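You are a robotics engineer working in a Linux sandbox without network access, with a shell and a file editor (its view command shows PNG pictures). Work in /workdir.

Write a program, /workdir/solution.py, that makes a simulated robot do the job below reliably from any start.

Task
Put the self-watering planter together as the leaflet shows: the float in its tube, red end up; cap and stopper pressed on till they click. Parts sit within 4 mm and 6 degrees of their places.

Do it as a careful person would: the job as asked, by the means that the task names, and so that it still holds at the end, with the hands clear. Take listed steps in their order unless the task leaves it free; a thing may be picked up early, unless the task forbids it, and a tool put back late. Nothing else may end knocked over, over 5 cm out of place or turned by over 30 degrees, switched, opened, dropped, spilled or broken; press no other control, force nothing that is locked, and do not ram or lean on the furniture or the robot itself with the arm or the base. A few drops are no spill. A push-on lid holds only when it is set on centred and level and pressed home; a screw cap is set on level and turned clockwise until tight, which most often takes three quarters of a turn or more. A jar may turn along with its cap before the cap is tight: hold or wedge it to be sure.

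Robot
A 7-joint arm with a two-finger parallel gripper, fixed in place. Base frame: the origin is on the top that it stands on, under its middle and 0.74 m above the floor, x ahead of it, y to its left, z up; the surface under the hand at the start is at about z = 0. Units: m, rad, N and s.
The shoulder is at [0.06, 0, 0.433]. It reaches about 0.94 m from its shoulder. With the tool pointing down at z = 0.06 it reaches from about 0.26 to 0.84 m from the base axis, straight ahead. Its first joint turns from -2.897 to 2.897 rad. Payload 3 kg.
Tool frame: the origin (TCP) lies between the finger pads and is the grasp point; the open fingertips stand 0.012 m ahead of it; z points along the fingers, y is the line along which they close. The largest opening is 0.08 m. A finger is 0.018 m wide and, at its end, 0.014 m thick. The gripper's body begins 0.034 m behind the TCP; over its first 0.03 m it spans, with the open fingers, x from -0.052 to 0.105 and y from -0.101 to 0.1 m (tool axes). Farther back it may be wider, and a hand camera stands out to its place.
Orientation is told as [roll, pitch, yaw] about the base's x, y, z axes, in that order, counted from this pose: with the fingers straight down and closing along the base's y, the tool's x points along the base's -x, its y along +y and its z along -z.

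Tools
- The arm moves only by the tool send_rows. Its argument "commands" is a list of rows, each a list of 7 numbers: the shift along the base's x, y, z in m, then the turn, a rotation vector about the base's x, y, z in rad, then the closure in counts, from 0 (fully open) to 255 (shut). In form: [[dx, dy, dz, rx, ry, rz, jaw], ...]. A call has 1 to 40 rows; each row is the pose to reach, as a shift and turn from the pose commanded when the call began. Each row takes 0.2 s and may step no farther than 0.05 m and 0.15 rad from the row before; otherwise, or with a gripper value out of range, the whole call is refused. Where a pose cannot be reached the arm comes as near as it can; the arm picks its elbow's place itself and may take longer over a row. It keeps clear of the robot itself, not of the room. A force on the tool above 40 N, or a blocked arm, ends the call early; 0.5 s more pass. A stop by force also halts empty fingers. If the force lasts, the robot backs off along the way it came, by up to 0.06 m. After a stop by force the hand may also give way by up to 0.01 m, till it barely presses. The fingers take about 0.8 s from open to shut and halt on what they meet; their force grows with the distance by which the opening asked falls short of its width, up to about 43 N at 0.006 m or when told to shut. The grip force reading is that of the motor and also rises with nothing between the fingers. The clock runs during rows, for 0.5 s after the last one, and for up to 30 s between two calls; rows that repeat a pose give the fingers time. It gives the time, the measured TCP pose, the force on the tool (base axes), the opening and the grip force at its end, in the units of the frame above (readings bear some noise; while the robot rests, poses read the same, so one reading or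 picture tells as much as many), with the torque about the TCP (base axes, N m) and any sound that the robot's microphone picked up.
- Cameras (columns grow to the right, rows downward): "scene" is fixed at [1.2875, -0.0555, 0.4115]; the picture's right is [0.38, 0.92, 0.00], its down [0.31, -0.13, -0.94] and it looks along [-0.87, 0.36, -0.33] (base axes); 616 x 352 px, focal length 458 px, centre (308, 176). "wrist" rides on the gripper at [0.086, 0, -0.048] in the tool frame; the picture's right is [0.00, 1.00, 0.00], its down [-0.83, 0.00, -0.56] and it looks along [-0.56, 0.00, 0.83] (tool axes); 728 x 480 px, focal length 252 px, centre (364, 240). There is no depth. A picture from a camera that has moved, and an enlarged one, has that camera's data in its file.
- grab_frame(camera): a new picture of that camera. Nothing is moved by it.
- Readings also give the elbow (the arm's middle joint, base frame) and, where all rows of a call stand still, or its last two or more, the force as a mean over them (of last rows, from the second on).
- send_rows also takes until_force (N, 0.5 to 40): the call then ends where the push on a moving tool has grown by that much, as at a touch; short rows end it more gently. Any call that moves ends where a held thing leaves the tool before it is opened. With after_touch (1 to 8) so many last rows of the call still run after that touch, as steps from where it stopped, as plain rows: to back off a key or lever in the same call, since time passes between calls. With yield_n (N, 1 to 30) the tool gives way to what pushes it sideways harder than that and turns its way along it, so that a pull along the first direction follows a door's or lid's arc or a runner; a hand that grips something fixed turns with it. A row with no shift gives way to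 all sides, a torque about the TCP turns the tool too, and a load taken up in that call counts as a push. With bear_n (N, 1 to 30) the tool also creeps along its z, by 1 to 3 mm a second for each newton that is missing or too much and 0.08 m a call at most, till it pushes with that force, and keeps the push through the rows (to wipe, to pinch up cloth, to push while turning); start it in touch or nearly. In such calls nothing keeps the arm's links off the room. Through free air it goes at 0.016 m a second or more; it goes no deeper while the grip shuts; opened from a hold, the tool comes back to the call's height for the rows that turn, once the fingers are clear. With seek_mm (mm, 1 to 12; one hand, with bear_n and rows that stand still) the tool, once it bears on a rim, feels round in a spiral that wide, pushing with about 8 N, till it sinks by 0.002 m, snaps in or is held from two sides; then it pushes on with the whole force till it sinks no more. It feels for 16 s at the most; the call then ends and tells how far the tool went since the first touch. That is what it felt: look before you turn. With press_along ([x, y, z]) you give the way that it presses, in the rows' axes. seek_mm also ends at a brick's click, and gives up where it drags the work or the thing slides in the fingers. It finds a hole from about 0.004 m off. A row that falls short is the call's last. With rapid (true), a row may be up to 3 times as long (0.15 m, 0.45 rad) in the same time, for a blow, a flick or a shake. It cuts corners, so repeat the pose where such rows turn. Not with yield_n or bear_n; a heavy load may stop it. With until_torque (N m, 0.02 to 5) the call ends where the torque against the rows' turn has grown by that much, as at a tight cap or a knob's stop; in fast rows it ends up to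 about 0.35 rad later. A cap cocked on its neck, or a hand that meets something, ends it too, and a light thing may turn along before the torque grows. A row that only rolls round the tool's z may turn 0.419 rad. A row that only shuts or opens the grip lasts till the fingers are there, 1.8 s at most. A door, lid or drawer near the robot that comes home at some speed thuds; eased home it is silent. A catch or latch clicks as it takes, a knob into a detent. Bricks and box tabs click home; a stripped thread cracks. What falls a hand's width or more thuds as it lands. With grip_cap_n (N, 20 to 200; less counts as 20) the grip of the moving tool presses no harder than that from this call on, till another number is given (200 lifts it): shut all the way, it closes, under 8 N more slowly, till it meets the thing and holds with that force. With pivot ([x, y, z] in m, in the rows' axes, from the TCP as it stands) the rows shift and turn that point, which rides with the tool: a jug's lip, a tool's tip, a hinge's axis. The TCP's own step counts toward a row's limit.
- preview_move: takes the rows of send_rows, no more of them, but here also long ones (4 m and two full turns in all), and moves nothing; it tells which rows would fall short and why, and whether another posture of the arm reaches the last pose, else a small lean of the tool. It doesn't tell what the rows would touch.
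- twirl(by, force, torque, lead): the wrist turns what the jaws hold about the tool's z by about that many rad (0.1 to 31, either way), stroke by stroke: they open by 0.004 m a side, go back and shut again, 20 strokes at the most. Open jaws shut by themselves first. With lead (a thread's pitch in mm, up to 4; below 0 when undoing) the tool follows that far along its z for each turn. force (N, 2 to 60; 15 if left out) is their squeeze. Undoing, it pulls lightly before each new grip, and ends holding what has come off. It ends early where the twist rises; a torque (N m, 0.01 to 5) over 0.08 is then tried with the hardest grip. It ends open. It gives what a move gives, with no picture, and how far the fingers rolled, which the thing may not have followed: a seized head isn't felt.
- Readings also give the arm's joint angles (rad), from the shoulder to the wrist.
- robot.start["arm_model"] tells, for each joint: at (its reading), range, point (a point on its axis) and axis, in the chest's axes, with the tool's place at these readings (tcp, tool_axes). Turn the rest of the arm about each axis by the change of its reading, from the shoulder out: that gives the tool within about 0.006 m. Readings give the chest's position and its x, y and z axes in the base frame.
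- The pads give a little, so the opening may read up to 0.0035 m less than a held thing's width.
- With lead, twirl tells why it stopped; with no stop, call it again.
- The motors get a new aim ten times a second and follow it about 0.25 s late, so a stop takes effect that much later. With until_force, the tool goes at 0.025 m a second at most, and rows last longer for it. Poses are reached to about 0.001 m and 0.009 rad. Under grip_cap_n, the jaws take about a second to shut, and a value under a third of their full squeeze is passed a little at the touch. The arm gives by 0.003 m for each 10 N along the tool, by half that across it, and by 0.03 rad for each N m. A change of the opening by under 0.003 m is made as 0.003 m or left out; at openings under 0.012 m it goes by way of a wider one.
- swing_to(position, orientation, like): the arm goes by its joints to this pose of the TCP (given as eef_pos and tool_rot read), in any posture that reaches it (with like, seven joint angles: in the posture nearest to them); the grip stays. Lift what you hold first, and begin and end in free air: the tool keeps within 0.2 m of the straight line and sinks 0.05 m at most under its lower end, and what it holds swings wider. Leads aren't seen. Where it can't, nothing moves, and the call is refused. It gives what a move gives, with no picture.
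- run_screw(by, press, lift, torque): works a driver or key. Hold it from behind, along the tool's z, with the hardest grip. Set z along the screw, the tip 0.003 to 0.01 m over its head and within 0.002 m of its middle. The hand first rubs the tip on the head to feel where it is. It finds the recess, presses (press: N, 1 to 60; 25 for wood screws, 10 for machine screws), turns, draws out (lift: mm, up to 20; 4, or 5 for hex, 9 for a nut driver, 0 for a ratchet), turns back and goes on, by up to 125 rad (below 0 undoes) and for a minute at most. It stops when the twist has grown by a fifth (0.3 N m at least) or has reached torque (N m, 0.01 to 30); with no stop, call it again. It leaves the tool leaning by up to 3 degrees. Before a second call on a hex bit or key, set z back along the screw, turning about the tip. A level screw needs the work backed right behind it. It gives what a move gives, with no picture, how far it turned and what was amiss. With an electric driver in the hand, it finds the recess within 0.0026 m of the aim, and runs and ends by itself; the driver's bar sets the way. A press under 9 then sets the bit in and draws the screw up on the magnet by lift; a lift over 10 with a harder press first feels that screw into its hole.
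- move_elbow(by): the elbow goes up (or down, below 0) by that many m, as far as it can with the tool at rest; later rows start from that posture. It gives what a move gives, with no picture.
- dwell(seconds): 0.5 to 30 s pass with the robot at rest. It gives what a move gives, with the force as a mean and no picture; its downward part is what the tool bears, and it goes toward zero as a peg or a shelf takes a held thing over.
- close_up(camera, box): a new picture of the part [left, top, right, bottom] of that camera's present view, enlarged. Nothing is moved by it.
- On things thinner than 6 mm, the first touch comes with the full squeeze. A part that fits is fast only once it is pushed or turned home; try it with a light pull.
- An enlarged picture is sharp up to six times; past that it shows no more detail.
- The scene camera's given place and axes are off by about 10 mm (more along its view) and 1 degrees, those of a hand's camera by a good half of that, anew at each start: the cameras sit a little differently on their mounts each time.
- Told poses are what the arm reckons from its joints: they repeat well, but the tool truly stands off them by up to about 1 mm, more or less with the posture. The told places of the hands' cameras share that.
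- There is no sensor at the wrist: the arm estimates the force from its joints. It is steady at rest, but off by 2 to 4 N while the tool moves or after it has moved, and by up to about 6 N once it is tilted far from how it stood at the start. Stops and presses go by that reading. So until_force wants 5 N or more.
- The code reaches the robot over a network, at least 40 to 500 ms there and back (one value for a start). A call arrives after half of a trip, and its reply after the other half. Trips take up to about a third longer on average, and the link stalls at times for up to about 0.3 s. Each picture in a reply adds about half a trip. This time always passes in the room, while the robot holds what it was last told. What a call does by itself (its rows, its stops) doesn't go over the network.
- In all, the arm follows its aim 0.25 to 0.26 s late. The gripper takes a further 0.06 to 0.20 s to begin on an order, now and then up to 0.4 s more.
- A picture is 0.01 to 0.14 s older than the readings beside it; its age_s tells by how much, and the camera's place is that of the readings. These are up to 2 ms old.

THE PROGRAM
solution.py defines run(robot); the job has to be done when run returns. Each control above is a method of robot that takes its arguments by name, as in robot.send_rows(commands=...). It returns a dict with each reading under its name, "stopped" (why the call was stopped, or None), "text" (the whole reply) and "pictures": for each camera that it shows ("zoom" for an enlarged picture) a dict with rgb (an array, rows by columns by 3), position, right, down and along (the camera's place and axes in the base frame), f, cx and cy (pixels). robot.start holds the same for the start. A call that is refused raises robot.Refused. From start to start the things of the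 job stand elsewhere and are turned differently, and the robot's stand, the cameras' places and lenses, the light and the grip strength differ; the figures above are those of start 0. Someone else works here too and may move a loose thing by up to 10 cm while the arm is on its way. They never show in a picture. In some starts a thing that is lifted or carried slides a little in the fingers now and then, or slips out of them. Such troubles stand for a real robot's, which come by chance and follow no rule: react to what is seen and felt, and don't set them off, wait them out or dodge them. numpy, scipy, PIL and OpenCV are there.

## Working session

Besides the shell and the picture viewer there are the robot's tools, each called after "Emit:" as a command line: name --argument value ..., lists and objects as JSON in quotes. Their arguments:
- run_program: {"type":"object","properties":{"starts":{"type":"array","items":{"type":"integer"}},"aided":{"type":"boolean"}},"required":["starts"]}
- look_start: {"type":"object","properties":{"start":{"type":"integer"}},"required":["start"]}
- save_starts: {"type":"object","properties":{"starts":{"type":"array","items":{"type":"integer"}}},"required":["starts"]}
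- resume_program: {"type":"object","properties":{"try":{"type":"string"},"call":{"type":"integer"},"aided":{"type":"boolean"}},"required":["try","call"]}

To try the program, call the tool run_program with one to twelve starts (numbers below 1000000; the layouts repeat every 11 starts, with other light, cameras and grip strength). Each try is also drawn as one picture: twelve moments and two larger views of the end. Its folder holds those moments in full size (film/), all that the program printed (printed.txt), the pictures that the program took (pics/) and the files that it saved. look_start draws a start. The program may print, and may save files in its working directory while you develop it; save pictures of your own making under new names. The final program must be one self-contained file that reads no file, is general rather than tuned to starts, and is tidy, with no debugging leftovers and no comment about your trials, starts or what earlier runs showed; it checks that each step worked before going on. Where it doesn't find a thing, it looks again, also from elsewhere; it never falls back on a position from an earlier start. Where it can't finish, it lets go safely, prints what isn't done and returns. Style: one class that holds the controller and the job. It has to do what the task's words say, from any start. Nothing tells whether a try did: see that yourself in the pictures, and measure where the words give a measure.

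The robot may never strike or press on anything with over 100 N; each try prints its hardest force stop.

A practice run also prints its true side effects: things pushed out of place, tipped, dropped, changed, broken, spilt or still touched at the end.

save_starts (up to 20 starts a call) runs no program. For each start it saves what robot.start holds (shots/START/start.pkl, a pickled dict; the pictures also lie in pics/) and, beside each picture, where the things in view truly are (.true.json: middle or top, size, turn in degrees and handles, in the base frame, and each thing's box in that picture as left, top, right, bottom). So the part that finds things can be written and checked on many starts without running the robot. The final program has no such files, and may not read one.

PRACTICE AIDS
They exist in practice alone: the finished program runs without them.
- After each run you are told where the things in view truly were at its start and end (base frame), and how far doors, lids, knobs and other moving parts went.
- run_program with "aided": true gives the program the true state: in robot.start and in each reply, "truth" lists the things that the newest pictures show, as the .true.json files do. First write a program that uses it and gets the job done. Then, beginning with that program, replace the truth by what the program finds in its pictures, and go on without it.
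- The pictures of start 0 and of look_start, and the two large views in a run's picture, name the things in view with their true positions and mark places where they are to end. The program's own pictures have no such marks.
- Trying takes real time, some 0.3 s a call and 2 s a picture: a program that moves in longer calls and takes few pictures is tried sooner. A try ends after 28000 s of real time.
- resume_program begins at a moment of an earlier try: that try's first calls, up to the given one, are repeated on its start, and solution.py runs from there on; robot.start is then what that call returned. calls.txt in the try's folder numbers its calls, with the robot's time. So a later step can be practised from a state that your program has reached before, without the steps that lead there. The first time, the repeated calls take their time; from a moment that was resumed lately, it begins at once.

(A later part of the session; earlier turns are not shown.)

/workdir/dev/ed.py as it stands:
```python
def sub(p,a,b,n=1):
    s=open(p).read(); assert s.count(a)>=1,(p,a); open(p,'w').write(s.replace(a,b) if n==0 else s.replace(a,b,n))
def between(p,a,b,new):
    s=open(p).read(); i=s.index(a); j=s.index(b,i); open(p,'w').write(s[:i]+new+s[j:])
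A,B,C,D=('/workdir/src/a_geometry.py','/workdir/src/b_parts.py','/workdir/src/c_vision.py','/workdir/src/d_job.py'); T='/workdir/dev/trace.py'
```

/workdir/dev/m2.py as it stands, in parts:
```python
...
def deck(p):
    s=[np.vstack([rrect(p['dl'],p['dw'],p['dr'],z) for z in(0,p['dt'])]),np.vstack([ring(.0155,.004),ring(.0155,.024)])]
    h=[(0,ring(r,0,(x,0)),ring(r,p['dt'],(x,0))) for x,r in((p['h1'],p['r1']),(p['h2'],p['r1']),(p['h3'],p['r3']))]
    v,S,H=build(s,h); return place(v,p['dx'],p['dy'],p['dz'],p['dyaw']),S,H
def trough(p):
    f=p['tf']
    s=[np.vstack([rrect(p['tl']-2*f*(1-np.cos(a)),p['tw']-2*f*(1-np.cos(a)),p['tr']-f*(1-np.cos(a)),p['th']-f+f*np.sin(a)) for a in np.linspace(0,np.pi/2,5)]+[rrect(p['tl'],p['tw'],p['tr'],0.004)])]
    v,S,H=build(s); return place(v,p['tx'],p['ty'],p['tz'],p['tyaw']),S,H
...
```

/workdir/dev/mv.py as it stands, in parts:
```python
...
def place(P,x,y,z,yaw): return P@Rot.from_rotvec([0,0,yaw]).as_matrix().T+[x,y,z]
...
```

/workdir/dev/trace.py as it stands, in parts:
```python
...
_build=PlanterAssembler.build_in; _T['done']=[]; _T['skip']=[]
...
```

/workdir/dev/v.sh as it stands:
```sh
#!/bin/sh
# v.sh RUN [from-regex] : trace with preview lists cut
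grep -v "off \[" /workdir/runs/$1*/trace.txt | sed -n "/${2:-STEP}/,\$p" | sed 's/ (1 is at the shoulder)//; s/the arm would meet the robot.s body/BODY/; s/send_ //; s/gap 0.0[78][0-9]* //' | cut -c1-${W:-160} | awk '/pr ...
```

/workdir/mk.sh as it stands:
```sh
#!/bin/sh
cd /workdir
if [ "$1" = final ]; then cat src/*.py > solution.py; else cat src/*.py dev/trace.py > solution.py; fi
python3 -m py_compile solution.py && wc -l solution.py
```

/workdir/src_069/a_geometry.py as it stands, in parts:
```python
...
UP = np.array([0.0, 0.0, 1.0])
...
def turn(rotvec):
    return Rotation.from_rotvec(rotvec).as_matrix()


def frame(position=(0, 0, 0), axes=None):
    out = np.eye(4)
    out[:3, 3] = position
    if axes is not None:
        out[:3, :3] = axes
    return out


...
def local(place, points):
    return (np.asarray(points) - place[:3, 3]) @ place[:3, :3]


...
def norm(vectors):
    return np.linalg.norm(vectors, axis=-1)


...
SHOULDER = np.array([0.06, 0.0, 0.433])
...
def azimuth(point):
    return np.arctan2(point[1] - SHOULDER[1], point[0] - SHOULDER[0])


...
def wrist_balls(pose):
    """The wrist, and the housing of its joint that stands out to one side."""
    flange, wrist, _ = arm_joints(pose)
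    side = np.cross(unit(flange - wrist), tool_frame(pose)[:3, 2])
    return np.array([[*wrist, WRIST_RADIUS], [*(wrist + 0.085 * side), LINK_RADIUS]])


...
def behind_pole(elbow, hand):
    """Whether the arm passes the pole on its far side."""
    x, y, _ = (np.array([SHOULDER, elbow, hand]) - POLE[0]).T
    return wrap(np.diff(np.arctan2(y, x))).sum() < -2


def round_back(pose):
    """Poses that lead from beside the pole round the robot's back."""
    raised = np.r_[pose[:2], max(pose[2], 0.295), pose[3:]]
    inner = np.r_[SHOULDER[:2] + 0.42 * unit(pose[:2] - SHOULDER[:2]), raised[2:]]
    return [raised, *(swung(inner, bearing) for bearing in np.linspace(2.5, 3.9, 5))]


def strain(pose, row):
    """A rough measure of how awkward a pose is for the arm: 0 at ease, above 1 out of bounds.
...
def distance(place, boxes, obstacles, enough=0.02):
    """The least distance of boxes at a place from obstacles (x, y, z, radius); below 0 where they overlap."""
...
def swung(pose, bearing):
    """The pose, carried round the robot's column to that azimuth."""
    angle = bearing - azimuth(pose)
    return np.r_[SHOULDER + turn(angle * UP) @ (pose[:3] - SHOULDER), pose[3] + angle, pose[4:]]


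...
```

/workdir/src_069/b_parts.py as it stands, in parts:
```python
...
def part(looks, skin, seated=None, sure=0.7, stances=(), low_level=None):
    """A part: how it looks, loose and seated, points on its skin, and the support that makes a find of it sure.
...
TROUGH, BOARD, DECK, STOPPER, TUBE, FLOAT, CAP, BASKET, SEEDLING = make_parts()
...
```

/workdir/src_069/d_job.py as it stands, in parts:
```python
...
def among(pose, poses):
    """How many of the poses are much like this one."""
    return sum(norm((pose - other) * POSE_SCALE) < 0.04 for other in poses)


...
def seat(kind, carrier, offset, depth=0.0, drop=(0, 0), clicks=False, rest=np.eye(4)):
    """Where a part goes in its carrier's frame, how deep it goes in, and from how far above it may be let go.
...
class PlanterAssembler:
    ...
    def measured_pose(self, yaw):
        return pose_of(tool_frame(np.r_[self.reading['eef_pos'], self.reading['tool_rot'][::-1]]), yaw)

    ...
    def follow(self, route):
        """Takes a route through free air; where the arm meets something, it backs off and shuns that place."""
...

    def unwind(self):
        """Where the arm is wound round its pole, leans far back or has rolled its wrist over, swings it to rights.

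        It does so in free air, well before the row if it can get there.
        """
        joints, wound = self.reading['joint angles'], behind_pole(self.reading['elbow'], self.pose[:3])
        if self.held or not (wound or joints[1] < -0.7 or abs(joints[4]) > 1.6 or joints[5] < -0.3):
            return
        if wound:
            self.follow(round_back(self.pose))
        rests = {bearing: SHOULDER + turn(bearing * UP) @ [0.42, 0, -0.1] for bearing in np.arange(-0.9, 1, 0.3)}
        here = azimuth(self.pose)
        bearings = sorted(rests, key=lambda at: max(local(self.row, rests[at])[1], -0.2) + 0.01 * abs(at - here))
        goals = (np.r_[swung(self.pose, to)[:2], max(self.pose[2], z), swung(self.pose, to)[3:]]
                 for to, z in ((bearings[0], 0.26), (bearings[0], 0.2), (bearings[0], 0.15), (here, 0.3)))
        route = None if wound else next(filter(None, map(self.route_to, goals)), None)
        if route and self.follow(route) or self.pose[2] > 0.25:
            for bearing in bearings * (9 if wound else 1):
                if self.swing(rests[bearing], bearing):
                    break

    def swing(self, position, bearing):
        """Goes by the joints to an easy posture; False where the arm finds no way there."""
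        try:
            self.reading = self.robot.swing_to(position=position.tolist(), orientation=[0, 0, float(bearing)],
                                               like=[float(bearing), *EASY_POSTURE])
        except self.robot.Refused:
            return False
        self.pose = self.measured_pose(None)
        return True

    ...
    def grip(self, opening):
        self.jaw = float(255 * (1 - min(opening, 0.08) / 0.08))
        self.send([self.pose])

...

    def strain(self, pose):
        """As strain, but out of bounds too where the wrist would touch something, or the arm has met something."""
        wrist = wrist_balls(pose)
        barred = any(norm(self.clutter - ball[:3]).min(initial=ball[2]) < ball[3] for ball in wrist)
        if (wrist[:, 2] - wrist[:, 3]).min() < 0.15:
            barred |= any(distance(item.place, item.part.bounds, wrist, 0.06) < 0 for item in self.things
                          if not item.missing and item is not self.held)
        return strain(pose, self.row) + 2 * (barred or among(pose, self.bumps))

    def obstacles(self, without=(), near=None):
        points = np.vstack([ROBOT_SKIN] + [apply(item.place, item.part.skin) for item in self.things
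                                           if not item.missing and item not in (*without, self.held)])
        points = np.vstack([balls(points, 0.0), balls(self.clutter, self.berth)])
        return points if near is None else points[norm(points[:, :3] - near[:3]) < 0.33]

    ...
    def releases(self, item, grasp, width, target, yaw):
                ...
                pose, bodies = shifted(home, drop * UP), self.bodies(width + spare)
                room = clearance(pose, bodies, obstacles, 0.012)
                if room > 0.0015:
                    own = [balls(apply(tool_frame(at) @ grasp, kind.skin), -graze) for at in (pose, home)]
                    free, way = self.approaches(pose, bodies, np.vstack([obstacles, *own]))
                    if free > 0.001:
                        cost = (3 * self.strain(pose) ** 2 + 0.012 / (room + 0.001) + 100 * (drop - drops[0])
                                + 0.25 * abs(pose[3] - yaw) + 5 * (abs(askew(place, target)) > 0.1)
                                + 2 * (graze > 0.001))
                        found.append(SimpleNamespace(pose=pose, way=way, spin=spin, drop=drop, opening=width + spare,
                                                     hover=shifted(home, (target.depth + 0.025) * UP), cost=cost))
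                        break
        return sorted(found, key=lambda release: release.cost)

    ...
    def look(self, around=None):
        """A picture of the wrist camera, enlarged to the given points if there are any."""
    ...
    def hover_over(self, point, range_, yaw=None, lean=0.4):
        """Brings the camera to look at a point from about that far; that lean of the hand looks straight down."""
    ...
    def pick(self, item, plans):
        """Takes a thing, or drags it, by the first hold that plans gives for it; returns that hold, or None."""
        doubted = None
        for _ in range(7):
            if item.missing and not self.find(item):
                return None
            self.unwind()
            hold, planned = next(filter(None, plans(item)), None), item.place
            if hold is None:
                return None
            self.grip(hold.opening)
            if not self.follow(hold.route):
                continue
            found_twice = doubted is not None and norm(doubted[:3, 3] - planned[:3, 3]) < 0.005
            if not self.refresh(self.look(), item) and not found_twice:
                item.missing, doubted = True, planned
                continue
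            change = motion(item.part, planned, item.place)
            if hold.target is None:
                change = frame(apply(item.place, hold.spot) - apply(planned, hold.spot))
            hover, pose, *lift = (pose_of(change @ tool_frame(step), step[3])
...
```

```bash
cd /workdir && python3 - <<'E'
exec(open('dev/ed.py').read())
between(D,"    def unwind(self):","    def swing(self",'''    def unwind(self, patience=1.0):
        """Where the arm is wound round its pole, leans far back or has rolled over, swings it to rights; True if so.

        It does so in free air, well before the row if it can get there.
        """
        joints, wound = self.reading['joint angles'], behind_pole(self.reading['elbow'], self.pose[:3])
        twist = max(-joints[1] / 0.7, abs(joints[2]) / 1.7, abs(joints[4]) / 1.6, -joints[5] / 0.3)
        if self.held or not (wound or twist > patience):
            return False
        if wound:
            self.follow(round_back(self.pose))
        rests = {bearing: SHOULDER + turn(bearing * UP) @ [0.42, 0, -0.1] for bearing in np.arange(-0.9, 1, 0.3)}
        here = azimuth(self.pose)
        bearings = sorted(rests, key=lambda at: max(local(self.row, rests[at])[1], -0.2) + 0.01 * abs(at - here))
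        goals = (np.r_[swung(self.pose, to)[:2], max(self.pose[2], z), swung(self.pose, to)[3:]]
                 for to, z in ((bearings[0], 0.26), (bearings[0], 0.2), (bearings[0], 0.15), (here, 0.3)))
        route = None if wound else next(filter(None, map(self.route_to, goals)), None)
        return bool(route and self.follow(route) or self.pose[2] > 0.25) and any(
            self.swing(rests[bearing], bearing) for bearing in bearings * (9 if wound else 1))

''')
sub(D,'''            if hold is None:
                return None
            self.grip(hold.opening)''','''            if hold is None:
                if self.unwind(0.4):
                    continue
                return None
            self.grip(hold.opening)''')
between(D,"    def strain(self, pose):","    def obstacles(",'''    def strain(self, pose):
        """As strain, but out of bounds too where the wrist would touch something, or the arm has met something."""
        return strain(pose, self.row) + 2 * (self.crowds_wrist(pose, 0) or among(pose, self.bumps))

    def crowds_wrist(self, pose, margin):
        """Whether anything comes nearer to the wrist than by that margin."""
        wrist = wrist_balls(pose) + [0, 0, 0, margin]
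        if any(norm(self.clutter - ball[:3]).min(initial=ball[2]) < ball[3] for ball in wrist):
            return True
        return (wrist[:, 2] - wrist[:, 3]).min() < 0.15 and any(
            distance(item.place, item.part.bounds, wrist, 0.06 + margin) < 0 for item in self.things
            if not item.missing and item is not self.held)

''')
sub(D,"+ 2 * (graze > 0.001))","+ 2 * (graze > 0.001) + 2 * (not target.carrier and self.crowds_wrist(pose, 0.05)))")
E
awk 'length>120 {print FILENAME": "FNR}' src/*.py; ./mk.sh; ls runs/070_start252/*.pkl;  echo /workdir/runs/070_start252/state_31.pkl > dev/resume.txt; cat > dev/exp.py <<'E'
A.reading=A.robot._r.start; A.pose=A.measured_pose(None); A.robot.n=51
_T['skip']=[]; vars(A).pop('survey'); vars(A).pop('find_planter')
A.deck.place=frame((-0.087,0.025,0))@A.deck.place
print(bool(_build(A,seat(DECK, A.trough, (0, 0, 0.058), 0.012))))
A.hover_over(A.trough.place[:3,3],0.3); A.look()
E
```

```text
2317 solution.py
runs/070_start252/log.pkl
runs/070_start252/state_31.pkl
```

Emit:
resume_program --try "070_start252" --call 51 --aided true

```text
start 252: the program crashed; ended at 109 s after 0 calls; force stops 0; side effects: none; picture: runs/071_start252/film.png
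truly, at the start (base frame, m): planter trough middle [0.428, 0.263, 0.035], turned -5.0 degrees; planter deck middle [0.08, 0.261, 0.012], turned 7.0 degrees; gauge tube middle [0.645, 0.235, 0.061], turned 0.0 degrees; gauge float middle [0.705, 0.235, 0.053], turned 0.0 degrees; net basket middle [0.635, 0.315, 0.032], turned 0.0 degrees; seedling plug middle [0.775, 0.315, 0.056], turned 0.0 degrees; net basket middle [0.707, 0.315, 0.032], turned 0.0 degrees; seedling plug middle [0.838, 0.315, 0.056], turned 0.0 degrees; filler stopper middle [0.835, 0.235, 0.021], turned 0.0 degrees; gauge cap middle [0.77, 0.235, 0.016], turned 0.0 degrees
truly, at the end (base frame, m): planter trough middle [0.428, 0.263, 0.035], turned -5.0 degrees; planter deck middle [-0.006, 0.285, 0.012], turned 6.0 degrees; gauge tube middle [0.645, 0.235, 0.061], turned 0.0 degrees; gauge float middle [0.705, 0.235, 0.053], turned 0.0 degrees; net basket middle [0.635, 0.315, 0.032], turned 0.0 degrees; seedling plug middle [0.775, 0.315, 0.056], turned 0.0 degrees; net basket middle [0.707, 0.315, 0.032], turned 0.0 degrees; seedling plug middle [0.838, 0.315, 0.056], turned 0.0 degrees; filler stopper middle [0.835, 0.235, 0.021], turned 0.0 degrees; gauge cap middle [0.77, 0.235, 0.016], turned 0.0 degrees; planter leaflet middle [0.171, 0.529, 0.133], turned -2.0 degrees
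Traceback (most recent call last):
  File "solution.py", line 2303, in run
    rng=np.random.default_rng(int(robot.start['pictures']['wrist']['rgb'].sum()) if 'pictures' in robot.start and robot.start['pictures'] else 0)
                                  ~~~~~~~~~~~~~~~~~~~~~~~^^^^^^^^^
KeyError: 'wrist'
```

```bash
cd /workdir && cat runs/071*/printed.txt; W=170 N=1 dev/v.sh 071 '.' | head -50
```

```text
Traceback (most recent call last):
  File "solution.py", line 2303, in run
    rng=np.random.default_rng(int(robot.start['pictures']['wrist']['rgb'].sum()) if 'pictures' in robot.start and robot.start['pictures'] else 0)
                                  ~~~~~~~~~~~~~~~~~~~~~~~^^^^^^^^^
KeyError: 'wrist'
```

Emit:
resume_program --try "070_start252" --call 50 --aided true

```text
start 252: the program ran to its end; ended at 172 s after 24 calls; force stops 0; side effects: none; picture: runs/072_start252/film.png
truly, at the start (base frame, m): planter trough middle [0.428, 0.263, 0.035], turned -5.0 degrees; planter deck middle [0.08, 0.261, 0.012], turned 7.0 degrees; gauge tube middle [0.645, 0.235, 0.061], turned 0.0 degrees; gauge float middle [0.705, 0.235, 0.053], turned 0.0 degrees; net basket middle [0.635, 0.315, 0.032], turned 0.0 degrees; seedling plug middle [0.775, 0.315, 0.056], turned 0.0 degrees; net basket middle [0.707, 0.315, 0.032], turned 0.0 degrees; seedling plug middle [0.838, 0.315, 0.056], turned 0.0 degrees; filler stopper middle [0.835, 0.235, 0.021], turned 0.0 degrees; gauge cap middle [0.77, 0.235, 0.016], turned 0.0 degrees
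truly, at the end (base frame, m): planter trough middle [0.428, 0.263, 0.035], turned -5.0 degrees; planter deck middle [0.428, 0.263, 0.07], turned -4.0 degrees; gauge tube middle [0.645, 0.235, 0.061], turned 0.0 degrees; gauge float middle [0.705, 0.235, 0.053], turned 0.0 degrees; net basket middle [0.635, 0.315, 0.032], turned 0.0 degrees; seedling plug middle [0.775, 0.315, 0.056], turned 0.0 degrees; net basket middle [0.707, 0.315, 0.032], turned 0.0 degrees; seedling plug middle [0.838, 0.315, 0.056], turned 0.0 degrees; filler stopper middle [0.835, 0.235, 0.021], turned 0.0 degrees; gauge cap middle [0.77, 0.235, 0.016], turned 0.0 degrees; yellow t-shirt middle [0.526, 0.508, 0.032], its own corners (two of the hem, then the upper outer ends) [[0.531, 0.429, 0.001], [0.522, 0.501, 0.001], [0.624, 0.557, 0.001], [0.449, 0.453, 0.001]], the middle of its top edge [0.548, 0.592, 0.005], 20% lying open; planter leaflet middle [0.171, 0.529, 0.133], turned -2.0 degrees; seedling board middle [0.735, 0.28, 0.018], turned 0.0 degrees
True
```

```bash
cd /workdir && cat runs/072*/printed.txt; W=170 N=1 dev/v.sh 072 '.' | head -50
```

```text
True
   #53 t115 [ 0.377 -0.001  0.26 ] [ 2.05 -0.4   0.  ] G0 F [-1.2, 0.7, 0.5] q [-2.2  0.6  1.9  2.8 -0.3  0.8 -2. ]    
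   #54 t119 swing [0.48  0.    0.332] [ 0.  0. -0.] G0 F [0.6, 0.4, 1.6] q [ 0.  -0.2  0.   2.6 -0.   0.8  0. ]    
plan #55 1.7s ('deck', (array([-0.008,  0.287,  0.021,  4.172, -0.22 ,  0.   ]), np.float64(0.048), array([0., 0., 1.]), np.float64(2.63)))
   #56 t128 [ 0.48  -0.     0.332] [ 0. -0.  0.] gap 0.048 G0 F [-0.3, 0.5, 1.0] q [ 0.  -0.2 -0.   2.6  0.   0.8 -0. ]    
   #57 t136 [0.211 0.305 0.107] [ 2.58 -0.13 -0.  ] gap 0.048 G0 F [-1.1, 1.8, 0.8] q [ 0.5  0.4  0.3  2.8 -0.9 -0.  -0.9]    
   #58 t140 [-0.008  0.287  0.076] [-2.12 -0.22  0.  ] gap 0.048 G0 F [0.3, 1.0, 2.0] q [ 0.7  0.7  0.6  2.7 -1.3  0.3 -1.6]    
refresh #59 0.2s (True, 'deck@[-0.008  0.285  0.012] err[-1.7  0.2 -0.1] dyaw0.4 tilt0.0/0')
   #60 t142 [-0.007  0.285  0.076] [-2.12 -0.22  0.  ] gap 0.048 G0 F [0.2, 1.2, 0.6] q [ 0.7  0.7  0.6  2.7 -1.3  0.3 -1.6]    
   #61 t145 [-0.008  0.284  0.021] [-2.12 -0.23  0.  ] gap 0.048 G0 F [0.1, 0.5, 1.9] q [ 0.8  0.8  0.5  2.6 -1.5  0.3 -1.4] 7   
between_fingers #62 0.1s (np.True_, 'deck@[-0.008  0.285  0.012] err[-1.7  0.2 -0.1] dyaw0.4 tilt0.0/0')
   #63 t147 [-0.008  0.284  0.022] [-2.11 -0.22 -0.  ] gap 0.0293 G37 F [-0.2, 0.8, 2.1] q [ 0.8  0.8  0.5  2.6 -1.5  0.3 -1.4]    
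   #64 t150 [-0.008  0.285  0.119] [-2.11 -0.22 -0.  ] gap 0.0293 G37 F [-0.6, 0.2, -1.0] q [ 0.5  0.5  0.9  2.8 -1.   0.4 -1.8]    
pick #64 8.4s (True, 'deck', '')
low_way #64 0.5s [[-0.01, 0.29, 0.12, 4.17], [-0.01, 0.29, 0.12, 4.17], [0.43, 0.26, 0.12, 3.98]]
   #66 t158 [0.426 0.264 0.117] [-2.3  -0.21  0.  ] gap 0.0293 G37 F [-1.0, 0.9, -0.6] q [-0.2  0.6  0.7  2.3 -0.8  0.7 -2.8]    
sight_load #67 0.0s ('deck@[0.428 0.265 0.108] err[-0.4  1.2 -0.1] dyaw-0.1 tilt0.3/1', np.float64(0.86))
sight_planter #67 0.0s (np.True_, 'trough@[0.427 0.264 0.035] err[-0.9  0.8 -0.1] dyaw0.8 tilt0.0/0')
   #68 t160 [0.426 0.262 0.095] [-2.3  -0.21 -0.  ] gap 0.0293 G37 F [0.7, 1.0, 0.9] q [-0.2  0.7  0.7  2.3 -0.9  0.7 -2.8] 15   
   #69 t163 [0.427 0.263 0.079] [-2.3  -0.22  0.  ] gap 0.0293 G36 F [-1.0, 1.1, 3.2] q [-0.1  0.7  0.6  2.3 -0.9  0.7 -2.7] 6  row 10: touch 
lower #69 0.0s (True, 'deck', array([0.7, 0.4, 0. ]), 0, array([ 3.98, -0.21,  0.  ]))
   #70 t164 [0.427 0.263 0.079] [-2.3  -0.22  0.  ] gap 0.0373 G0 F [-0.8, 1.1, 1.1] q [-0.1  0.7  0.6  2.3 -0.9  0.7 -2.7]    
   #71 t166 [0.426 0.262 0.144] [-2.3  -0.22  0.  ] gap 0.0373 G0 F [0.0, 0.4, -0.6] q [-0.2  0.6  0.8  2.4 -0.7  0.7 -2.8]    
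insert #71 0.7s (True, 'deck')
inspect #72 0.1s (np.True_, 'deck@[0.426 0.264 0.07 ] err[-2.2  0.8  0.4] dyaw0.0 tilt0.0/0', array([-1.3, -0.1,  0.5]))
   #74 t171 [0.368 0.282 0.223] [ 2.88  0.4  -0.  ] gap 0.0373 G0 F [0.3, 1.2, 1.1] q [-0.1  0.1  0.8  2.7 -1.1  0.4 -1.1]    
```

```bash
cd /workdir && rm dev/exp.py; cat dev/drops.txt; cat dev/t40.py
```

```text
{}
from lib import *
for run in sys.argv[1:]:
  for d in sorted(glob.glob(f'/workdir/runs/{run}*')):
    L=pickle.load(open(d+'/log.pkl','rb')); T=L[-1]['truth']
    if run==sys.argv[1] and d.endswith('25'): print(T[0])
    tr=[t for t in T if t['name']=='planter trough'][0]; P=upright(*tr['centre'][:2],0,np.radians(tr['yaw'])); s=d[-8:]
    for t in T:
        k=NAMES.get(t['name'])
        if k in (DECK,STOPPER,TUBE,FLOAT,CAP,BASKET,SEEDLING):
            c=local(P,t['centre']); x={'tube':.108,'float':.108,'cap':.108,'deck':0,'stopper':0}.get(k.name,.056*np.sign(c[0]))
            s+=' %s %.1f'%(k.name[:3],norm(c[:2]-[x,0])*1e3)+('/%s'%t['tilt'] if t['tilt'] else '')
    print(s)
```

Emit:
run_program --starts '[253,254,255,256,257,258,259,260,261,262,263]' --aided true

```text
start 253: the program ran to its end; ended at 549 s after 211 calls; force stops 0; side effects: none; picture: runs/073_start253/film.png
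truly, at the start (base frame, m): planter trough middle [0.444, 0.282, 0.035], turned 2.0 degrees; planter deck middle [0.131, 0.299, 0.012], turned 24.0 degrees; gauge tube middle [0.645, 0.235, 0.061], turned 0.0 degrees; gauge float middle [0.705, 0.235, 0.053], turned 0.0 degrees; net basket middle [0.635, 0.315, 0.032], turned 0.0 degrees; seedling plug middle [0.775, 0.315, 0.056], turned 0.0 degrees; net basket middle [0.707, 0.315, 0.032], turned 0.0 degrees; seedling plug middle [0.838, 0.315, 0.056], turned 0.0 degrees; filler stopper middle [0.835, 0.235, 0.021], turned 0.0 degrees; gauge cap middle [0.77, 0.235, 0.016], turned 0.0 degrees; seedling board middle [0.735, 0.28, 0.018], turned 0.0 degrees; yellow t-shirt middle [0.526, 0.508, 0.032], its own corners (two of the hem, then the upper outer ends) [[0.531, 0.429, 0.001], [0.522, 0.501, 0.001], [0.624, 0.557, 0.001], [0.449, 0.453, 0.001]], the middle of its top edge [0.548, 0.592, 0.005], 20% lying open
truly, at the end (base frame, m): planter trough middle [0.444, 0.282, 0.035], turned 2.0 degrees; planter deck middle [0.445, 0.282, 0.07], turned 2.0 degrees; gauge tube middle [0.553, 0.286, 0.062], turned 2.0 degrees; gauge float middle [0.554, 0.287, 0.058], turned 1.0 degrees; net basket middle [0.501, 0.284, 0.051], turned -28.0 degrees; seedling plug middle [0.501, 0.284, 0.079], turned 1.0 degrees; net basket middle [0.389, 0.281, 0.051], turned -22.0 degrees; seedling plug middle [0.389, 0.28, 0.079], turned 2.0 degrees; filler stopper middle [0.445, 0.282, 0.084], turned -13.0 degrees; gauge cap middle [0.553, 0.286, 0.111], turned 10.0 degrees; yellow t-shirt middle [0.526, 0.508, 0.032], its own corners (two of the hem, then the upper outer ends) [[0.531, 0.429, 0.001], [0.522, 0.501,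 0.001], [0.624, 0.557, 0.001], [0.449, 0.453, 0.001]], the middle of its top edge [0.548, 0.592, 0.005], 20% lying open; seedling board middle [0.735, 0.28, 0.018], turned 0.0 degrees

start 254: the program ran to its end; ended at 555 s after 198 calls; force stops 0; side effects: none; picture: runs/073_start254/film.png
truly, at the start (base frame, m): planter trough middle [0.312, 0.268, 0.035], turned 1.0 degrees; planter deck middle [0.007, 0.296, 0.012], turned 24.0 degrees; gauge tube middle [0.545, 0.235, 0.061], turned 0.0 degrees; gauge float middle [0.605, 0.235, 0.053], turned 0.0 degrees; net basket middle [0.535, 0.315, 0.032], turned 0.0 degrees; seedling plug middle [0.675, 0.315, 0.056], turned 0.0 degrees; net basket middle [0.607, 0.315, 0.032], turned 0.0 degrees; seedling plug middle [0.738, 0.315, 0.056], turned 0.0 degrees; filler stopper middle [0.735, 0.235, 0.021], turned 0.0 degrees; gauge cap middle [0.67, 0.235, 0.016], turned 0.0 degrees; seedling board middle [0.635, 0.28, 0.018], turned 0.0 degrees
truly, at the end (base frame, m): planter trough middle [0.312, 0.268, 0.035], turned 1.0 degrees; planter deck middle [0.313, 0.268, 0.07], turned 1.0 degrees; gauge tube middle [0.422, 0.271, 0.062], turned 2.0 degrees; gauge float middle [0.422, 0.271, 0.058], turned 2.0 degrees; net basket middle [0.369, 0.269, 0.051], turned 1.0 degrees; seedling plug middle [0.368, 0.27, 0.079], turned 2.0 degrees; net basket middle [0.256, 0.267, 0.051], turned 16.0 degrees; seedling plug middle [0.256, 0.266, 0.079], turned 1.0 degrees; filler stopper middle [0.313, 0.268, 0.084], turned 9.0 degrees; gauge cap middle [0.422, 0.271, 0.111], turned 2.0 degrees; yellow t-shirt middle [0.426, 0.508, 0.032], its own corners (two of the hem, then the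 upper outer ends) [[0.43, 0.429, 0.001], [0.422, 0.501, 0.001], [0.524, 0.557, 0.001], [0.349, 0.453, 0.001]], the middle of its top edge [0.448, 0.592, 0.005], 20% lying open; seedling board middle [0.635, 0.28, 0.018], turned 0.0 degrees

start 255: the program ran to its end; ended at 1092 s after 452 calls; force stops 0; side effects: none; picture: runs/073_start255/film.png
truly, at the start (base frame, m): planter trough middle [0.423, 0.297, 0.035], turned -3.0 degrees; planter deck middle [0.12, 0.291, 0.012], turned -18.0 degrees; gauge tube middle [0.645, 0.235, 0.061], turned 0.0 degrees; gauge float middle [0.705, 0.235, 0.053], turned 0.0 degrees; net basket middle [0.635, 0.315, 0.032], turned 0.0 degrees; seedling plug middle [0.775, 0.315, 0.056], turned 0.0 degrees; net basket middle [0.707, 0.315, 0.032], turned 0.0 degrees; seedling plug middle [0.838, 0.315, 0.056], turned 0.0 degrees; filler stopper middle [0.835, 0.235, 0.021], turned 0.0 degrees; gauge cap middle [0.77, 0.235, 0.016], turned 0.0 degrees; seedling board middle [0.735, 0.28, 0.018], turned 0.0 degrees; yellow t-shirt middle [0.526, 0.508, 0.032], its own corners (two of the hem, then the upper outer ends) [[0.531, 0.429, 0.001], [0.522, 0.501, 0.001], [0.624, 0.557, 0.001], [0.449, 0.453, 0.001]], the middle of its top edge [0.548, 0.592, 0.005], 20% lying open
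truly, at the end (base frame, m): planter trough middle [0.423, 0.296, 0.035], turned -3.0 degrees; planter deck middle [0.423, 0.295, 0.07], turned -3.0 degrees; gauge tube middle [0.53, 0.291, 0.062], turned -5.0 degrees; gauge float middle [0.531, 0.29, 0.058], turned -1.0 degrees; net basket middle [0.479, 0.292, 0.051], turned -33.0 degrees; seedling plug middle [0.479, 0.292, 0.079], turned -4.0 degrees; net basket middle [0.366, 0.299, 0.051], turned -18.0 degrees; seedling plug middle [0.367, 0.298, 0.079], turned -3.0 degrees; filler stopper middle [0.423, 0.295, 0.084], turned 22.0 degrees; gauge cap middle [0.53, 0.291, 0.111], turned 13.0 degrees; yellow t-shirt middle [0.526, 0.508, 0.032], its own corners (two of the hem, then the upper outer ends) [[0.531, 0.429, 0.001], [0.522, 0.501, 0.001], [0.624, 0.557, 0.001], [0.449, 0.453, 0.001]], the middle of its top edge [0.548, 0.592, 0.005], 20% lying open; seedling board middle [0.735, 0.28, 0.018], turned 0.0 degrees; planter leaflet middle [0.165, 0.531, 0.133], turned 6.0 degrees

start 256: the program ran to its end; ended at 588 s after 207 calls; force stops 0; side effects: none; picture: runs/073_start256/film.png
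truly, at the start (base frame, m): planter trough middle [0.427, 0.294, 0.035], turned 4.0 degrees; planter deck middle [0.112, 0.265, 0.012], turned -18.0 degrees; gauge tube middle [0.645, 0.235, 0.061], turned 0.0 degrees; gauge float middle [0.705, 0.235, 0.053], turned 0.0 degrees; net basket middle [0.635, 0.315, 0.032], turned 0.0 degrees; seedling plug middle [0.775, 0.315, 0.056], turned 0.0 degrees; net basket middle [0.707, 0.315, 0.032], turned 0.0 degrees; seedling plug middle [0.838, 0.315, 0.056], turned 0.0 degrees; filler stopper middle [0.835, 0.235, 0.021], turned 0.0 degrees; gauge cap middle [0.77, 0.235, 0.016], turned 0.0 degrees; seedling board middle [0.735, 0.28, 0.018], turned 0.0 degrees; yellow t-shirt middle [0.526, 0.508, 0.032], its own corners (two of the hem, then the upper outer ends) [[0.531, 0.429, 0.001], [0.522, 0.501, 0.001], [0.624, 0.557, 0.001], [0.449, 0.453, 0.001]], the middle of its top edge [0.548, 0.592, 0.005], 20% lying open
truly, at the end (base frame, m): planter trough middle [0.427, 0.294, 0.035], turned 4.0 degrees; planter deck middle [0.428, 0.294, 0.07], turned 4.0 degrees; gauge tube middle [0.536, 0.302, 0.062], turned -4.0 degrees; gauge float middle [0.535, 0.301, 0.058], turned 6.0 degrees; net basket middle [0.484, 0.298, 0.051], turned -79.0 degrees; seedling plug middle [0.485, 0.298, 0.079], turned 2.0 degrees; net basket middle [0.372, 0.291, 0.051], turned -11.0 degrees; seedling plug middle [0.371, 0.291, 0.079], turned 3.0 degrees; filler stopper middle [0.428, 0.294, 0.084], turned -11.0 degrees; gauge cap middle [0.536, 0.302, 0.111], turned 4.0 degrees; yellow t-shirt middle [0.526, 0.508, 0.032], its own corners (two of the hem, then the upper outer ends) [[0.531, 0.429, 0.001], [0.522, 0.501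, 0.001], [0.624, 0.557, 0.001], [0.449, 0.453, 0.001]], the middle of its top edge [0.548, 0.592, 0.005], 20% lying open; seedling board middle [0.735, 0.28, 0.018], turned 0.0 degrees; planter leaflet middle [0.195, 0.527, 0.133], turned -2.0 degrees

start 257: the program ran to its end; ended at 601 s after 217 calls; force stops 0; side effects: none; picture: runs/073_start257/film.png
truly, at the start (base frame, m): planter trough middle [0.403, 0.262, 0.035], turned 11.0 degrees; planter deck middle [0.079, 0.27, 0.012], turned 14.0 degrees; gauge tube middle [0.645, 0.235, 0.061], turned 0.0 degrees; gauge float middle [0.705, 0.235, 0.053], turned 0.0 degrees; net basket middle [0.635, 0.315, 0.032], turned 0.0 degrees; seedling plug middle [0.775, 0.315, 0.056], turned 0.0 degrees; net basket middle [0.707, 0.315, 0.032], turned 0.0 degrees; seedling plug middle [0.838, 0.315, 0.056], turned 0.0 degrees; filler stopper middle [0.835, 0.235, 0.021], turned 0.0 degrees; gauge cap middle [0.77, 0.235, 0.016], turned 0.0 degrees; planter leaflet middle [0.112, 0.524, 0.133], turned -2.0 degrees; yellow t-shirt middle [0.526, 0.508, 0.032], its own corners (two of the hem, then the upper outer ends) [[0.531, 0.429, 0.001], [0.522, 0.501, 0.001], [0.624, 0.557, 0.001], [0.449, 0.453, 0.001]], the middle of its top edge [0.548, 0.592, 0.005], 20% lying open
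truly, at the end (base frame, m): planter trough middle [0.403, 0.262, 0.035], turned 11.0 degrees; planter deck middle [0.404, 0.261, 0.07], turned 11.0 degrees; gauge tube middle [0.511, 0.282, 0.062], turned 3.0 degrees; gauge float middle [0.51, 0.281, 0.058], turned 2.0 degrees; net basket middle [0.46, 0.271, 0.051], turned 16.0 degrees; seedling plug middle [0.462, 0.27, 0.079], turned -171.0 degrees; net basket middle [0.35, 0.251, 0.051], turned -12.0 degrees; seedling plug middle [0.349, 0.251, 0.079], turned 10.0 degrees; filler stopper middle [0.404, 0.261, 0.084], turned -4.0 degrees; gauge cap middle [0.511, 0.282, 0.111], turned 4.0 degrees; yellow t-shirt middle [0.526, 0.508, 0.032], its own corners (two of the hem, then the upper outer ends) [[0.531, 0.429, 0.001], [0.522, 0.501, 0.001], [0.624, 0.557, 0.001], [0.449, 0.453, 0.001]], the middle of its top edge [0.548, 0.592, 0.005], 20% lying open; seedling board middle [0.735, 0.28, 0.018], turned 0.0 degrees

start 258: the program ran to its end; ended at 686 s after 236 calls; force stops 0; side effects: none; picture: runs/073_start258/film.png
truly, at the start (base frame, m): planter trough middle [0.408, 0.297, 0.035], turned 3.0 degrees; planter deck middle [0.098, 0.261, 0.012], turned 16.0 degrees; gauge tube middle [0.645, 0.235, 0.061], turned 0.0 degrees; gauge float middle [0.705, 0.235, 0.053], turned 0.0 degrees; net basket middle [0.635, 0.315, 0.032], turned 0.0 degrees; seedling plug middle [0.775, 0.315, 0.056], turned 0.0 degrees; net basket middle [0.707, 0.315, 0.032], turned 0.0 degrees; seedling plug middle [0.838, 0.315, 0.056], turned 0.0 degrees; filler stopper middle [0.835, 0.235, 0.021], turned 0.0 degrees; gauge cap middle [0.77, 0.235, 0.016], turned 0.0 degrees
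truly, at the end (base frame, m): planter trough middle [0.408, 0.297, 0.035], turned 3.0 degrees; planter deck middle [0.409, 0.296, 0.07], turned 3.0 degrees; gauge tube middle [0.518, 0.303, 0.062], turned -4.0 degrees; gauge float middle [0.519, 0.303, 0.058], turned 3.0 degrees; net basket middle [0.466, 0.3, 0.051], turned -19.0 degrees; seedling plug middle [0.465, 0.3, 0.079], turned 3.0 degrees; net basket middle [0.354, 0.294, 0.051], turned -12.0 degrees; seedling plug middle [0.354, 0.294, 0.079], turned 2.0 degrees; filler stopper middle [0.409, 0.296, 0.084], turned -11.0 degrees; gauge cap middle [0.518, 0.303, 0.111], turned 11.0 degrees; yellow t-shirt middle [0.526, 0.508, 0.032], its own corners (two of the hem, then the upper outer ends) [[0.531, 0.429, 0.001], [0.522, 0.501, 0.001], [0.624, 0.557, 0.001], [0.449, 0.453, 0.001]], the middle of its top edge [0.548, 0.592, 0.005], 20% lying open; seedling board middle [0.735, 0.28, 0.018], turned 0.0 degrees; planter leaflet middle [0.139, 0.53, 0.133], turned 9.0 degrees

start 259: the program ran to its end; ended at 603 s after 225 calls; force stops 0; side effects: none; picture: runs/073_start259/film.png
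truly, at the start (base frame, m): planter trough middle [0.305, 0.3, 0.035], turned -11.0 degrees; planter deck middle [0.012, 0.276, 0.012], turned 16.0 degrees; gauge tube middle [0.544, 0.229, 0.061], turned 0.0 degrees; gauge float middle [0.604, 0.229, 0.053], turned 0.0 degrees; net basket middle [0.534, 0.309, 0.032], turned 0.0 degrees; seedling plug middle [0.674, 0.31, 0.056], turned 0.0 degrees; net basket middle [0.606, 0.309, 0.032], turned 0.0 degrees; seedling plug middle [0.737, 0.31, 0.056], turned 0.0 degrees; filler stopper middle [0.734, 0.23, 0.021], turned 0.0 degrees; gauge cap middle [0.669, 0.23, 0.016], turned 0.0 degrees; yellow t-shirt middle [0.426, 0.508, 0.032], its own corners (two of the hem, then the upper outer ends) [[0.431, 0.429, 0.001], [0.422, 0.501, 0.001], [0.524, 0.557, 0.001], [0.349, 0.453, 0.001]], the middle of its top edge [0.448, 0.592, 0.005], 20% lying open; planter leaflet middle [0.041, 0.533, 0.133], turned 3.0 degrees
truly, at the end (base frame, m): planter trough middle [0.305, 0.3, 0.035], turned -11.0 degrees; planter deck middle [0.306, 0.299, 0.07], turned -11.0 degrees; gauge tube middle [0.413, 0.278, 0.062], turned -3.0 degrees; gauge float middle [0.413, 0.278, 0.058], turned 7.0 degrees; net basket middle [0.361, 0.289, 0.051], turned -4.0 degrees; seedling plug middle [0.362, 0.289, 0.079], turned -11.0 degrees; net basket middle [0.251, 0.312, 0.051], turned 5.0 degrees; seedling plug middle [0.252, 0.311, 0.079], turned -10.0 degrees; filler stopper middle [0.306, 0.299, 0.084], turned -12.0 degrees; gauge cap middle [0.413, 0.278, 0.111], turned -3.0 degrees; planter leaflet middle [0.041, 0.533, 0.133], turned 3.0 degrees; yellow t-shirt middle [0.426, 0.508, 0.032], its own corners (two of the hem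, then the upper outer ends) [[0.431, 0.429, 0.001], [0.422, 0.501, 0.001], [0.524, 0.557, 0.001], [0.349, 0.453, 0.001]], the middle of its top edge [0.448, 0.592, 0.005], 20% lying open

start 260: the program ran to its end; ended at 644 s after 259 calls; force stops 0; side effects: none; picture: runs/073_start260/film.png
truly, at the start (base frame, m): planter trough middle [0.305, 0.265, 0.035], turned -13.0 degrees; planter deck middle [0.007, 0.274, 0.012], turned 7.0 degrees; gauge tube middle [0.545, 0.235, 0.061], turned 0.0 degrees; gauge float middle [0.605, 0.235, 0.053], turned 0.0 degrees; net basket middle [0.535, 0.315, 0.032], turned 0.0 degrees; seedling plug middle [0.675, 0.315, 0.056], turned 0.0 degrees; net basket middle [0.607, 0.315, 0.032], turned 0.0 degrees; seedling plug middle [0.738, 0.315, 0.056], turned 0.0 degrees; filler stopper middle [0.735, 0.235, 0.021], turned 0.0 degrees; gauge cap middle [0.67, 0.235, 0.016], turned 0.0 degrees; yellow t-shirt middle [0.426, 0.508, 0.032], its own corners (two of the hem, then the upper outer ends) [[0.43, 0.429, 0.001], [0.422, 0.501, 0.001], [0.524, 0.557, 0.001], [0.349, 0.453, 0.001]], the middle of its top edge [0.448, 0.592, 0.005], 20% lying open; planter leaflet middle [-0.015, 0.529, 0.133], turned -7.0 degrees
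truly, at the end (base frame, m): planter trough middle [0.305, 0.265, 0.035], turned -13.0 degrees; planter deck middle [0.304, 0.264, 0.07], turned -13.0 degrees; gauge tube middle [0.41, 0.241, 0.062], turned 3.0 degrees; gauge float middle [0.411, 0.241, 0.058], turned 2.0 degrees; net basket middle [0.359, 0.253, 0.051], turned 17.0 degrees; seedling plug middle [0.36, 0.251, 0.079], turned -13.0 degrees; net basket middle [0.249, 0.276, 0.051], turned 3.0 degrees; seedling plug middle [0.25, 0.275, 0.079], turned -13.0 degrees; filler stopper middle [0.304, 0.264, 0.084], turned -5.0 degrees; gauge cap middle [0.41, 0.241, 0.111], turned 3.0 degrees; yellow t-shirt middle [0.426, 0.508, 0.032], its own corners (two of the hem, then the upper outer ends) [[0.43, 0.429, 0.001], [0.422, 0.501, 0.001], [0.524, 0.557, 0.001], [0.349, 0.453, 0.001]], the middle of its top edge [0.448, 0.592, 0.005], 20% lying open; planter leaflet middle [-0.015, 0.529, 0.133], turned -7.0 degrees

start 261: the program ran to its end; ended at 655 s after 253 calls; force stops 0; side effects: none; picture: runs/073_start261/film.png
truly, at the start (base frame, m): planter trough middle [0.016, 0.448, 0.035], turned 28.0 degrees; planter deck middle [-0.226, 0.197, 0.012], turned 66.0 degrees; gauge tube middle [0.219, 0.552, 0.061], turned 45.0 degrees; gauge float middle [0.262, 0.594, 0.053], turned 45.0 degrees; net basket middle [0.155, 0.601, 0.032], turned 45.0 degrees; seedling plug middle [0.254, 0.7, 0.056], turned 45.0 degrees; net basket middle [0.206, 0.652, 0.032], turned 45.0 degrees; seedling plug middle [0.299, 0.745, 0.056], turned 45.0 degrees; filler stopper middle [0.353, 0.686, 0.021], turned 45.0 degrees; gauge cap middle [0.307, 0.64, 0.016], turned 45.0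 degrees; seedling board middle [0.251, 0.647, 0.018], turned 45.0 degrees; yellow t-shirt middle [-0.058, 0.66, 0.032], its own corners (two of the hem, then the upper outer ends) [[0.001, 0.608, 0.001], [-0.056, 0.652, 0.001], [-0.024, 0.765, 0.001], [-0.074, 0.567, 0.001]], the middle of its top edge [-0.102, 0.735, 0.005], 20% lying open
truly, at the end (base frame, m): planter trough middle [0.016, 0.448, 0.035], turned 28.0 degrees; planter deck middle [0.017, 0.448, 0.07], turned 28.0 degrees; gauge tube middle [0.113, 0.499, 0.062], turned 43.0 degrees; gauge float middle [0.113, 0.498, 0.058], turned 42.0 degrees; net basket middle [0.067, 0.474, 0.051], turned 12.0 degrees; seedling plug middle [0.066, 0.473, 0.079], turned 27.0 degrees; net basket middle [-0.033, 0.422, 0.051], turned 42.0 degrees; seedling plug middle [-0.032, 0.422, 0.079], turned 27.0 degrees; filler stopper middle [0.017, 0.448, 0.084], turned 35.0 degrees; gauge cap middle [0.113, 0.499, 0.111], turned 43.0 degrees; yellow t-shirt middle [-0.058, 0.66, 0.032], its own corners (two of the hem, then the upper outer ends) [[0.001, 0.608, 0.001], [-0.056, 0.652, 0.001], [-0.024, 0.765, 0.001], [-0.074, 0.567, 0.001]], the middle of its top edge [-0.102, 0.735, 0.005], 20% lying open; seedling board middle [0.251, 0.647, 0.018], turned 45.0 degrees

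start 262: the program ran to its end; ended at 804 s after 327 calls; force stops 0; side effects: none; picture: runs/073_start262/film.png
truly, at the start (base frame, m): planter trough middle [0.408, 0.263, 0.035], turned 8.0 degrees; planter deck middle [0.068, 0.274, 0.012], turned -8.0 degrees; gauge tube middle [0.645, 0.235, 0.061], turned 0.0 degrees; gauge float middle [0.705, 0.235, 0.053], turned 0.0 degrees; net basket middle [0.635, 0.315, 0.032], turned 0.0 degrees; seedling plug middle [0.775, 0.315, 0.056], turned 0.0 degrees; net basket middle [0.707, 0.315, 0.032], turned 0.0 degrees; seedling plug middle [0.838, 0.315, 0.056], turned 0.0 degrees; filler stopper middle [0.835, 0.235, 0.021], turned 0.0 degrees; gauge cap middle [0.77, 0.235, 0.016], turned 0.0 degrees; planter leaflet middle [0.141, 0.538, 0.133], turned -2.0 degrees; yellow t-shirt middle [0.526, 0.508, 0.032], its own corners (two of the hem, then the upper outer ends) [[0.53, 0.429, 0.001], [0.522, 0.501, 0.001], [0.624, 0.557, 0.001], [0.449, 0.453, 0.001]], the middle of its top edge [0.548, 0.592, 0.005], 20% lying open
truly, at the end (base frame, m): planter trough middle [0.408, 0.262, 0.035], turned 8.0 degrees; planter deck middle [0.407, 0.261, 0.07], turned 8.0 degrees; gauge tube middle [0.514, 0.278, 0.062], turned -1.0 degrees; gauge float middle [0.513, 0.277, 0.058], turned -2.0 degrees; net basket middle [0.464, 0.27, 0.051], turned -82.0 degrees; seedling plug middle [0.465, 0.271, 0.079], turned -172.0 degrees; net basket middle [0.353, 0.254, 0.051], turned 2.0 degrees; seedling plug middle [0.352, 0.255, 0.079], turned 8.0 degrees; filler stopper middle [0.407, 0.261, 0.084], turned 1.0 degrees; gauge cap middle [0.514, 0.278, 0.111], turned -1.0 degrees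; yellow t-shirt middle [0.526, 0.508, 0.032], its own corners (two of the hem, then the upper outer ends) [[0.53, 0.429, 0.001], [0.522, 0.501, 0.001], [0.624, 0.557, 0.001], [0.449, 0.453, 0.001]], the middle of its top edge [0.548, 0.592, 0.005], 20% lying open; seedling board middle [0.735, 0.28, 0.018], turned 0.0 degrees

start 263: the program ran to its end; ended at 555 s after 229 calls; force stops 0; side effects: none; picture: runs/073_start263/film.png
truly, at the start (base frame, m): planter trough middle [0.427, 0.263, 0.035], turned -5.0 degrees; planter deck middle [0.08, 0.261, 0.012], turned 7.0 degrees; gauge tube middle [0.645, 0.235, 0.061], turned 0.0 degrees; gauge float middle [0.705, 0.235, 0.053], turned 0.0 degrees; net basket middle [0.635, 0.315, 0.032], turned 0.0 degrees; seedling plug middle [0.775, 0.315, 0.056], turned 0.0 degrees; net basket middle [0.707, 0.315, 0.032], turned 0.0 degrees; seedling plug middle [0.838, 0.315, 0.056], turned 0.0 degrees; filler stopper middle [0.835, 0.235, 0.021], turned 0.0 degrees; gauge cap middle [0.77, 0.235, 0.016], turned 0.0 degrees
truly, at the end (base frame, m): planter trough middle [0.428, 0.263, 0.035], turned -5.0 degrees; planter deck middle [0.429, 0.263, 0.07], turned -5.0 degrees; gauge tube middle [0.537, 0.254, 0.062], turned 3.0 degrees; gauge float middle [0.536, 0.255, 0.058], turned 4.0 degrees; net basket middle [0.484, 0.257, 0.051], turned 33.0 degrees; seedling plug middle [0.484, 0.256, 0.079], turned -4.0 degrees; net basket middle [0.373, 0.267, 0.051], turned 10.0 degrees; seedling plug middle [0.373, 0.268, 0.079], turned -5.0 degrees; filler stopper middle [0.429, 0.263, 0.084], turned 18.0 degrees; gauge cap middle [0.537, 0.254, 0.111], turned 6.0 degrees; yellow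 t-shirt middle [0.526, 0.508, 0.032], its own corners (two of the hem, then the upper outer ends) [[0.53, 0.429, 0.001], [0.522, 0.501, 0.001], [0.624, 0.557, 0.001], [0.449, 0.453, 0.001]], the middle of its top edge [0.548, 0.592, 0.005], 20% lying open; seedling board middle [0.735, 0.28, 0.018], turned 0.0 degrees
truly, parts that move: brown carton back bottom flap turns from 90 (shut) to 0 (open) degrees: 0 at the start, 0 to 0 on the way, 0 at the end; brown carton front bottom flap turns from 90 (shut) to 0 (open) degrees: 0 at the start, 0 to 0 on the way, 0 at the end
```

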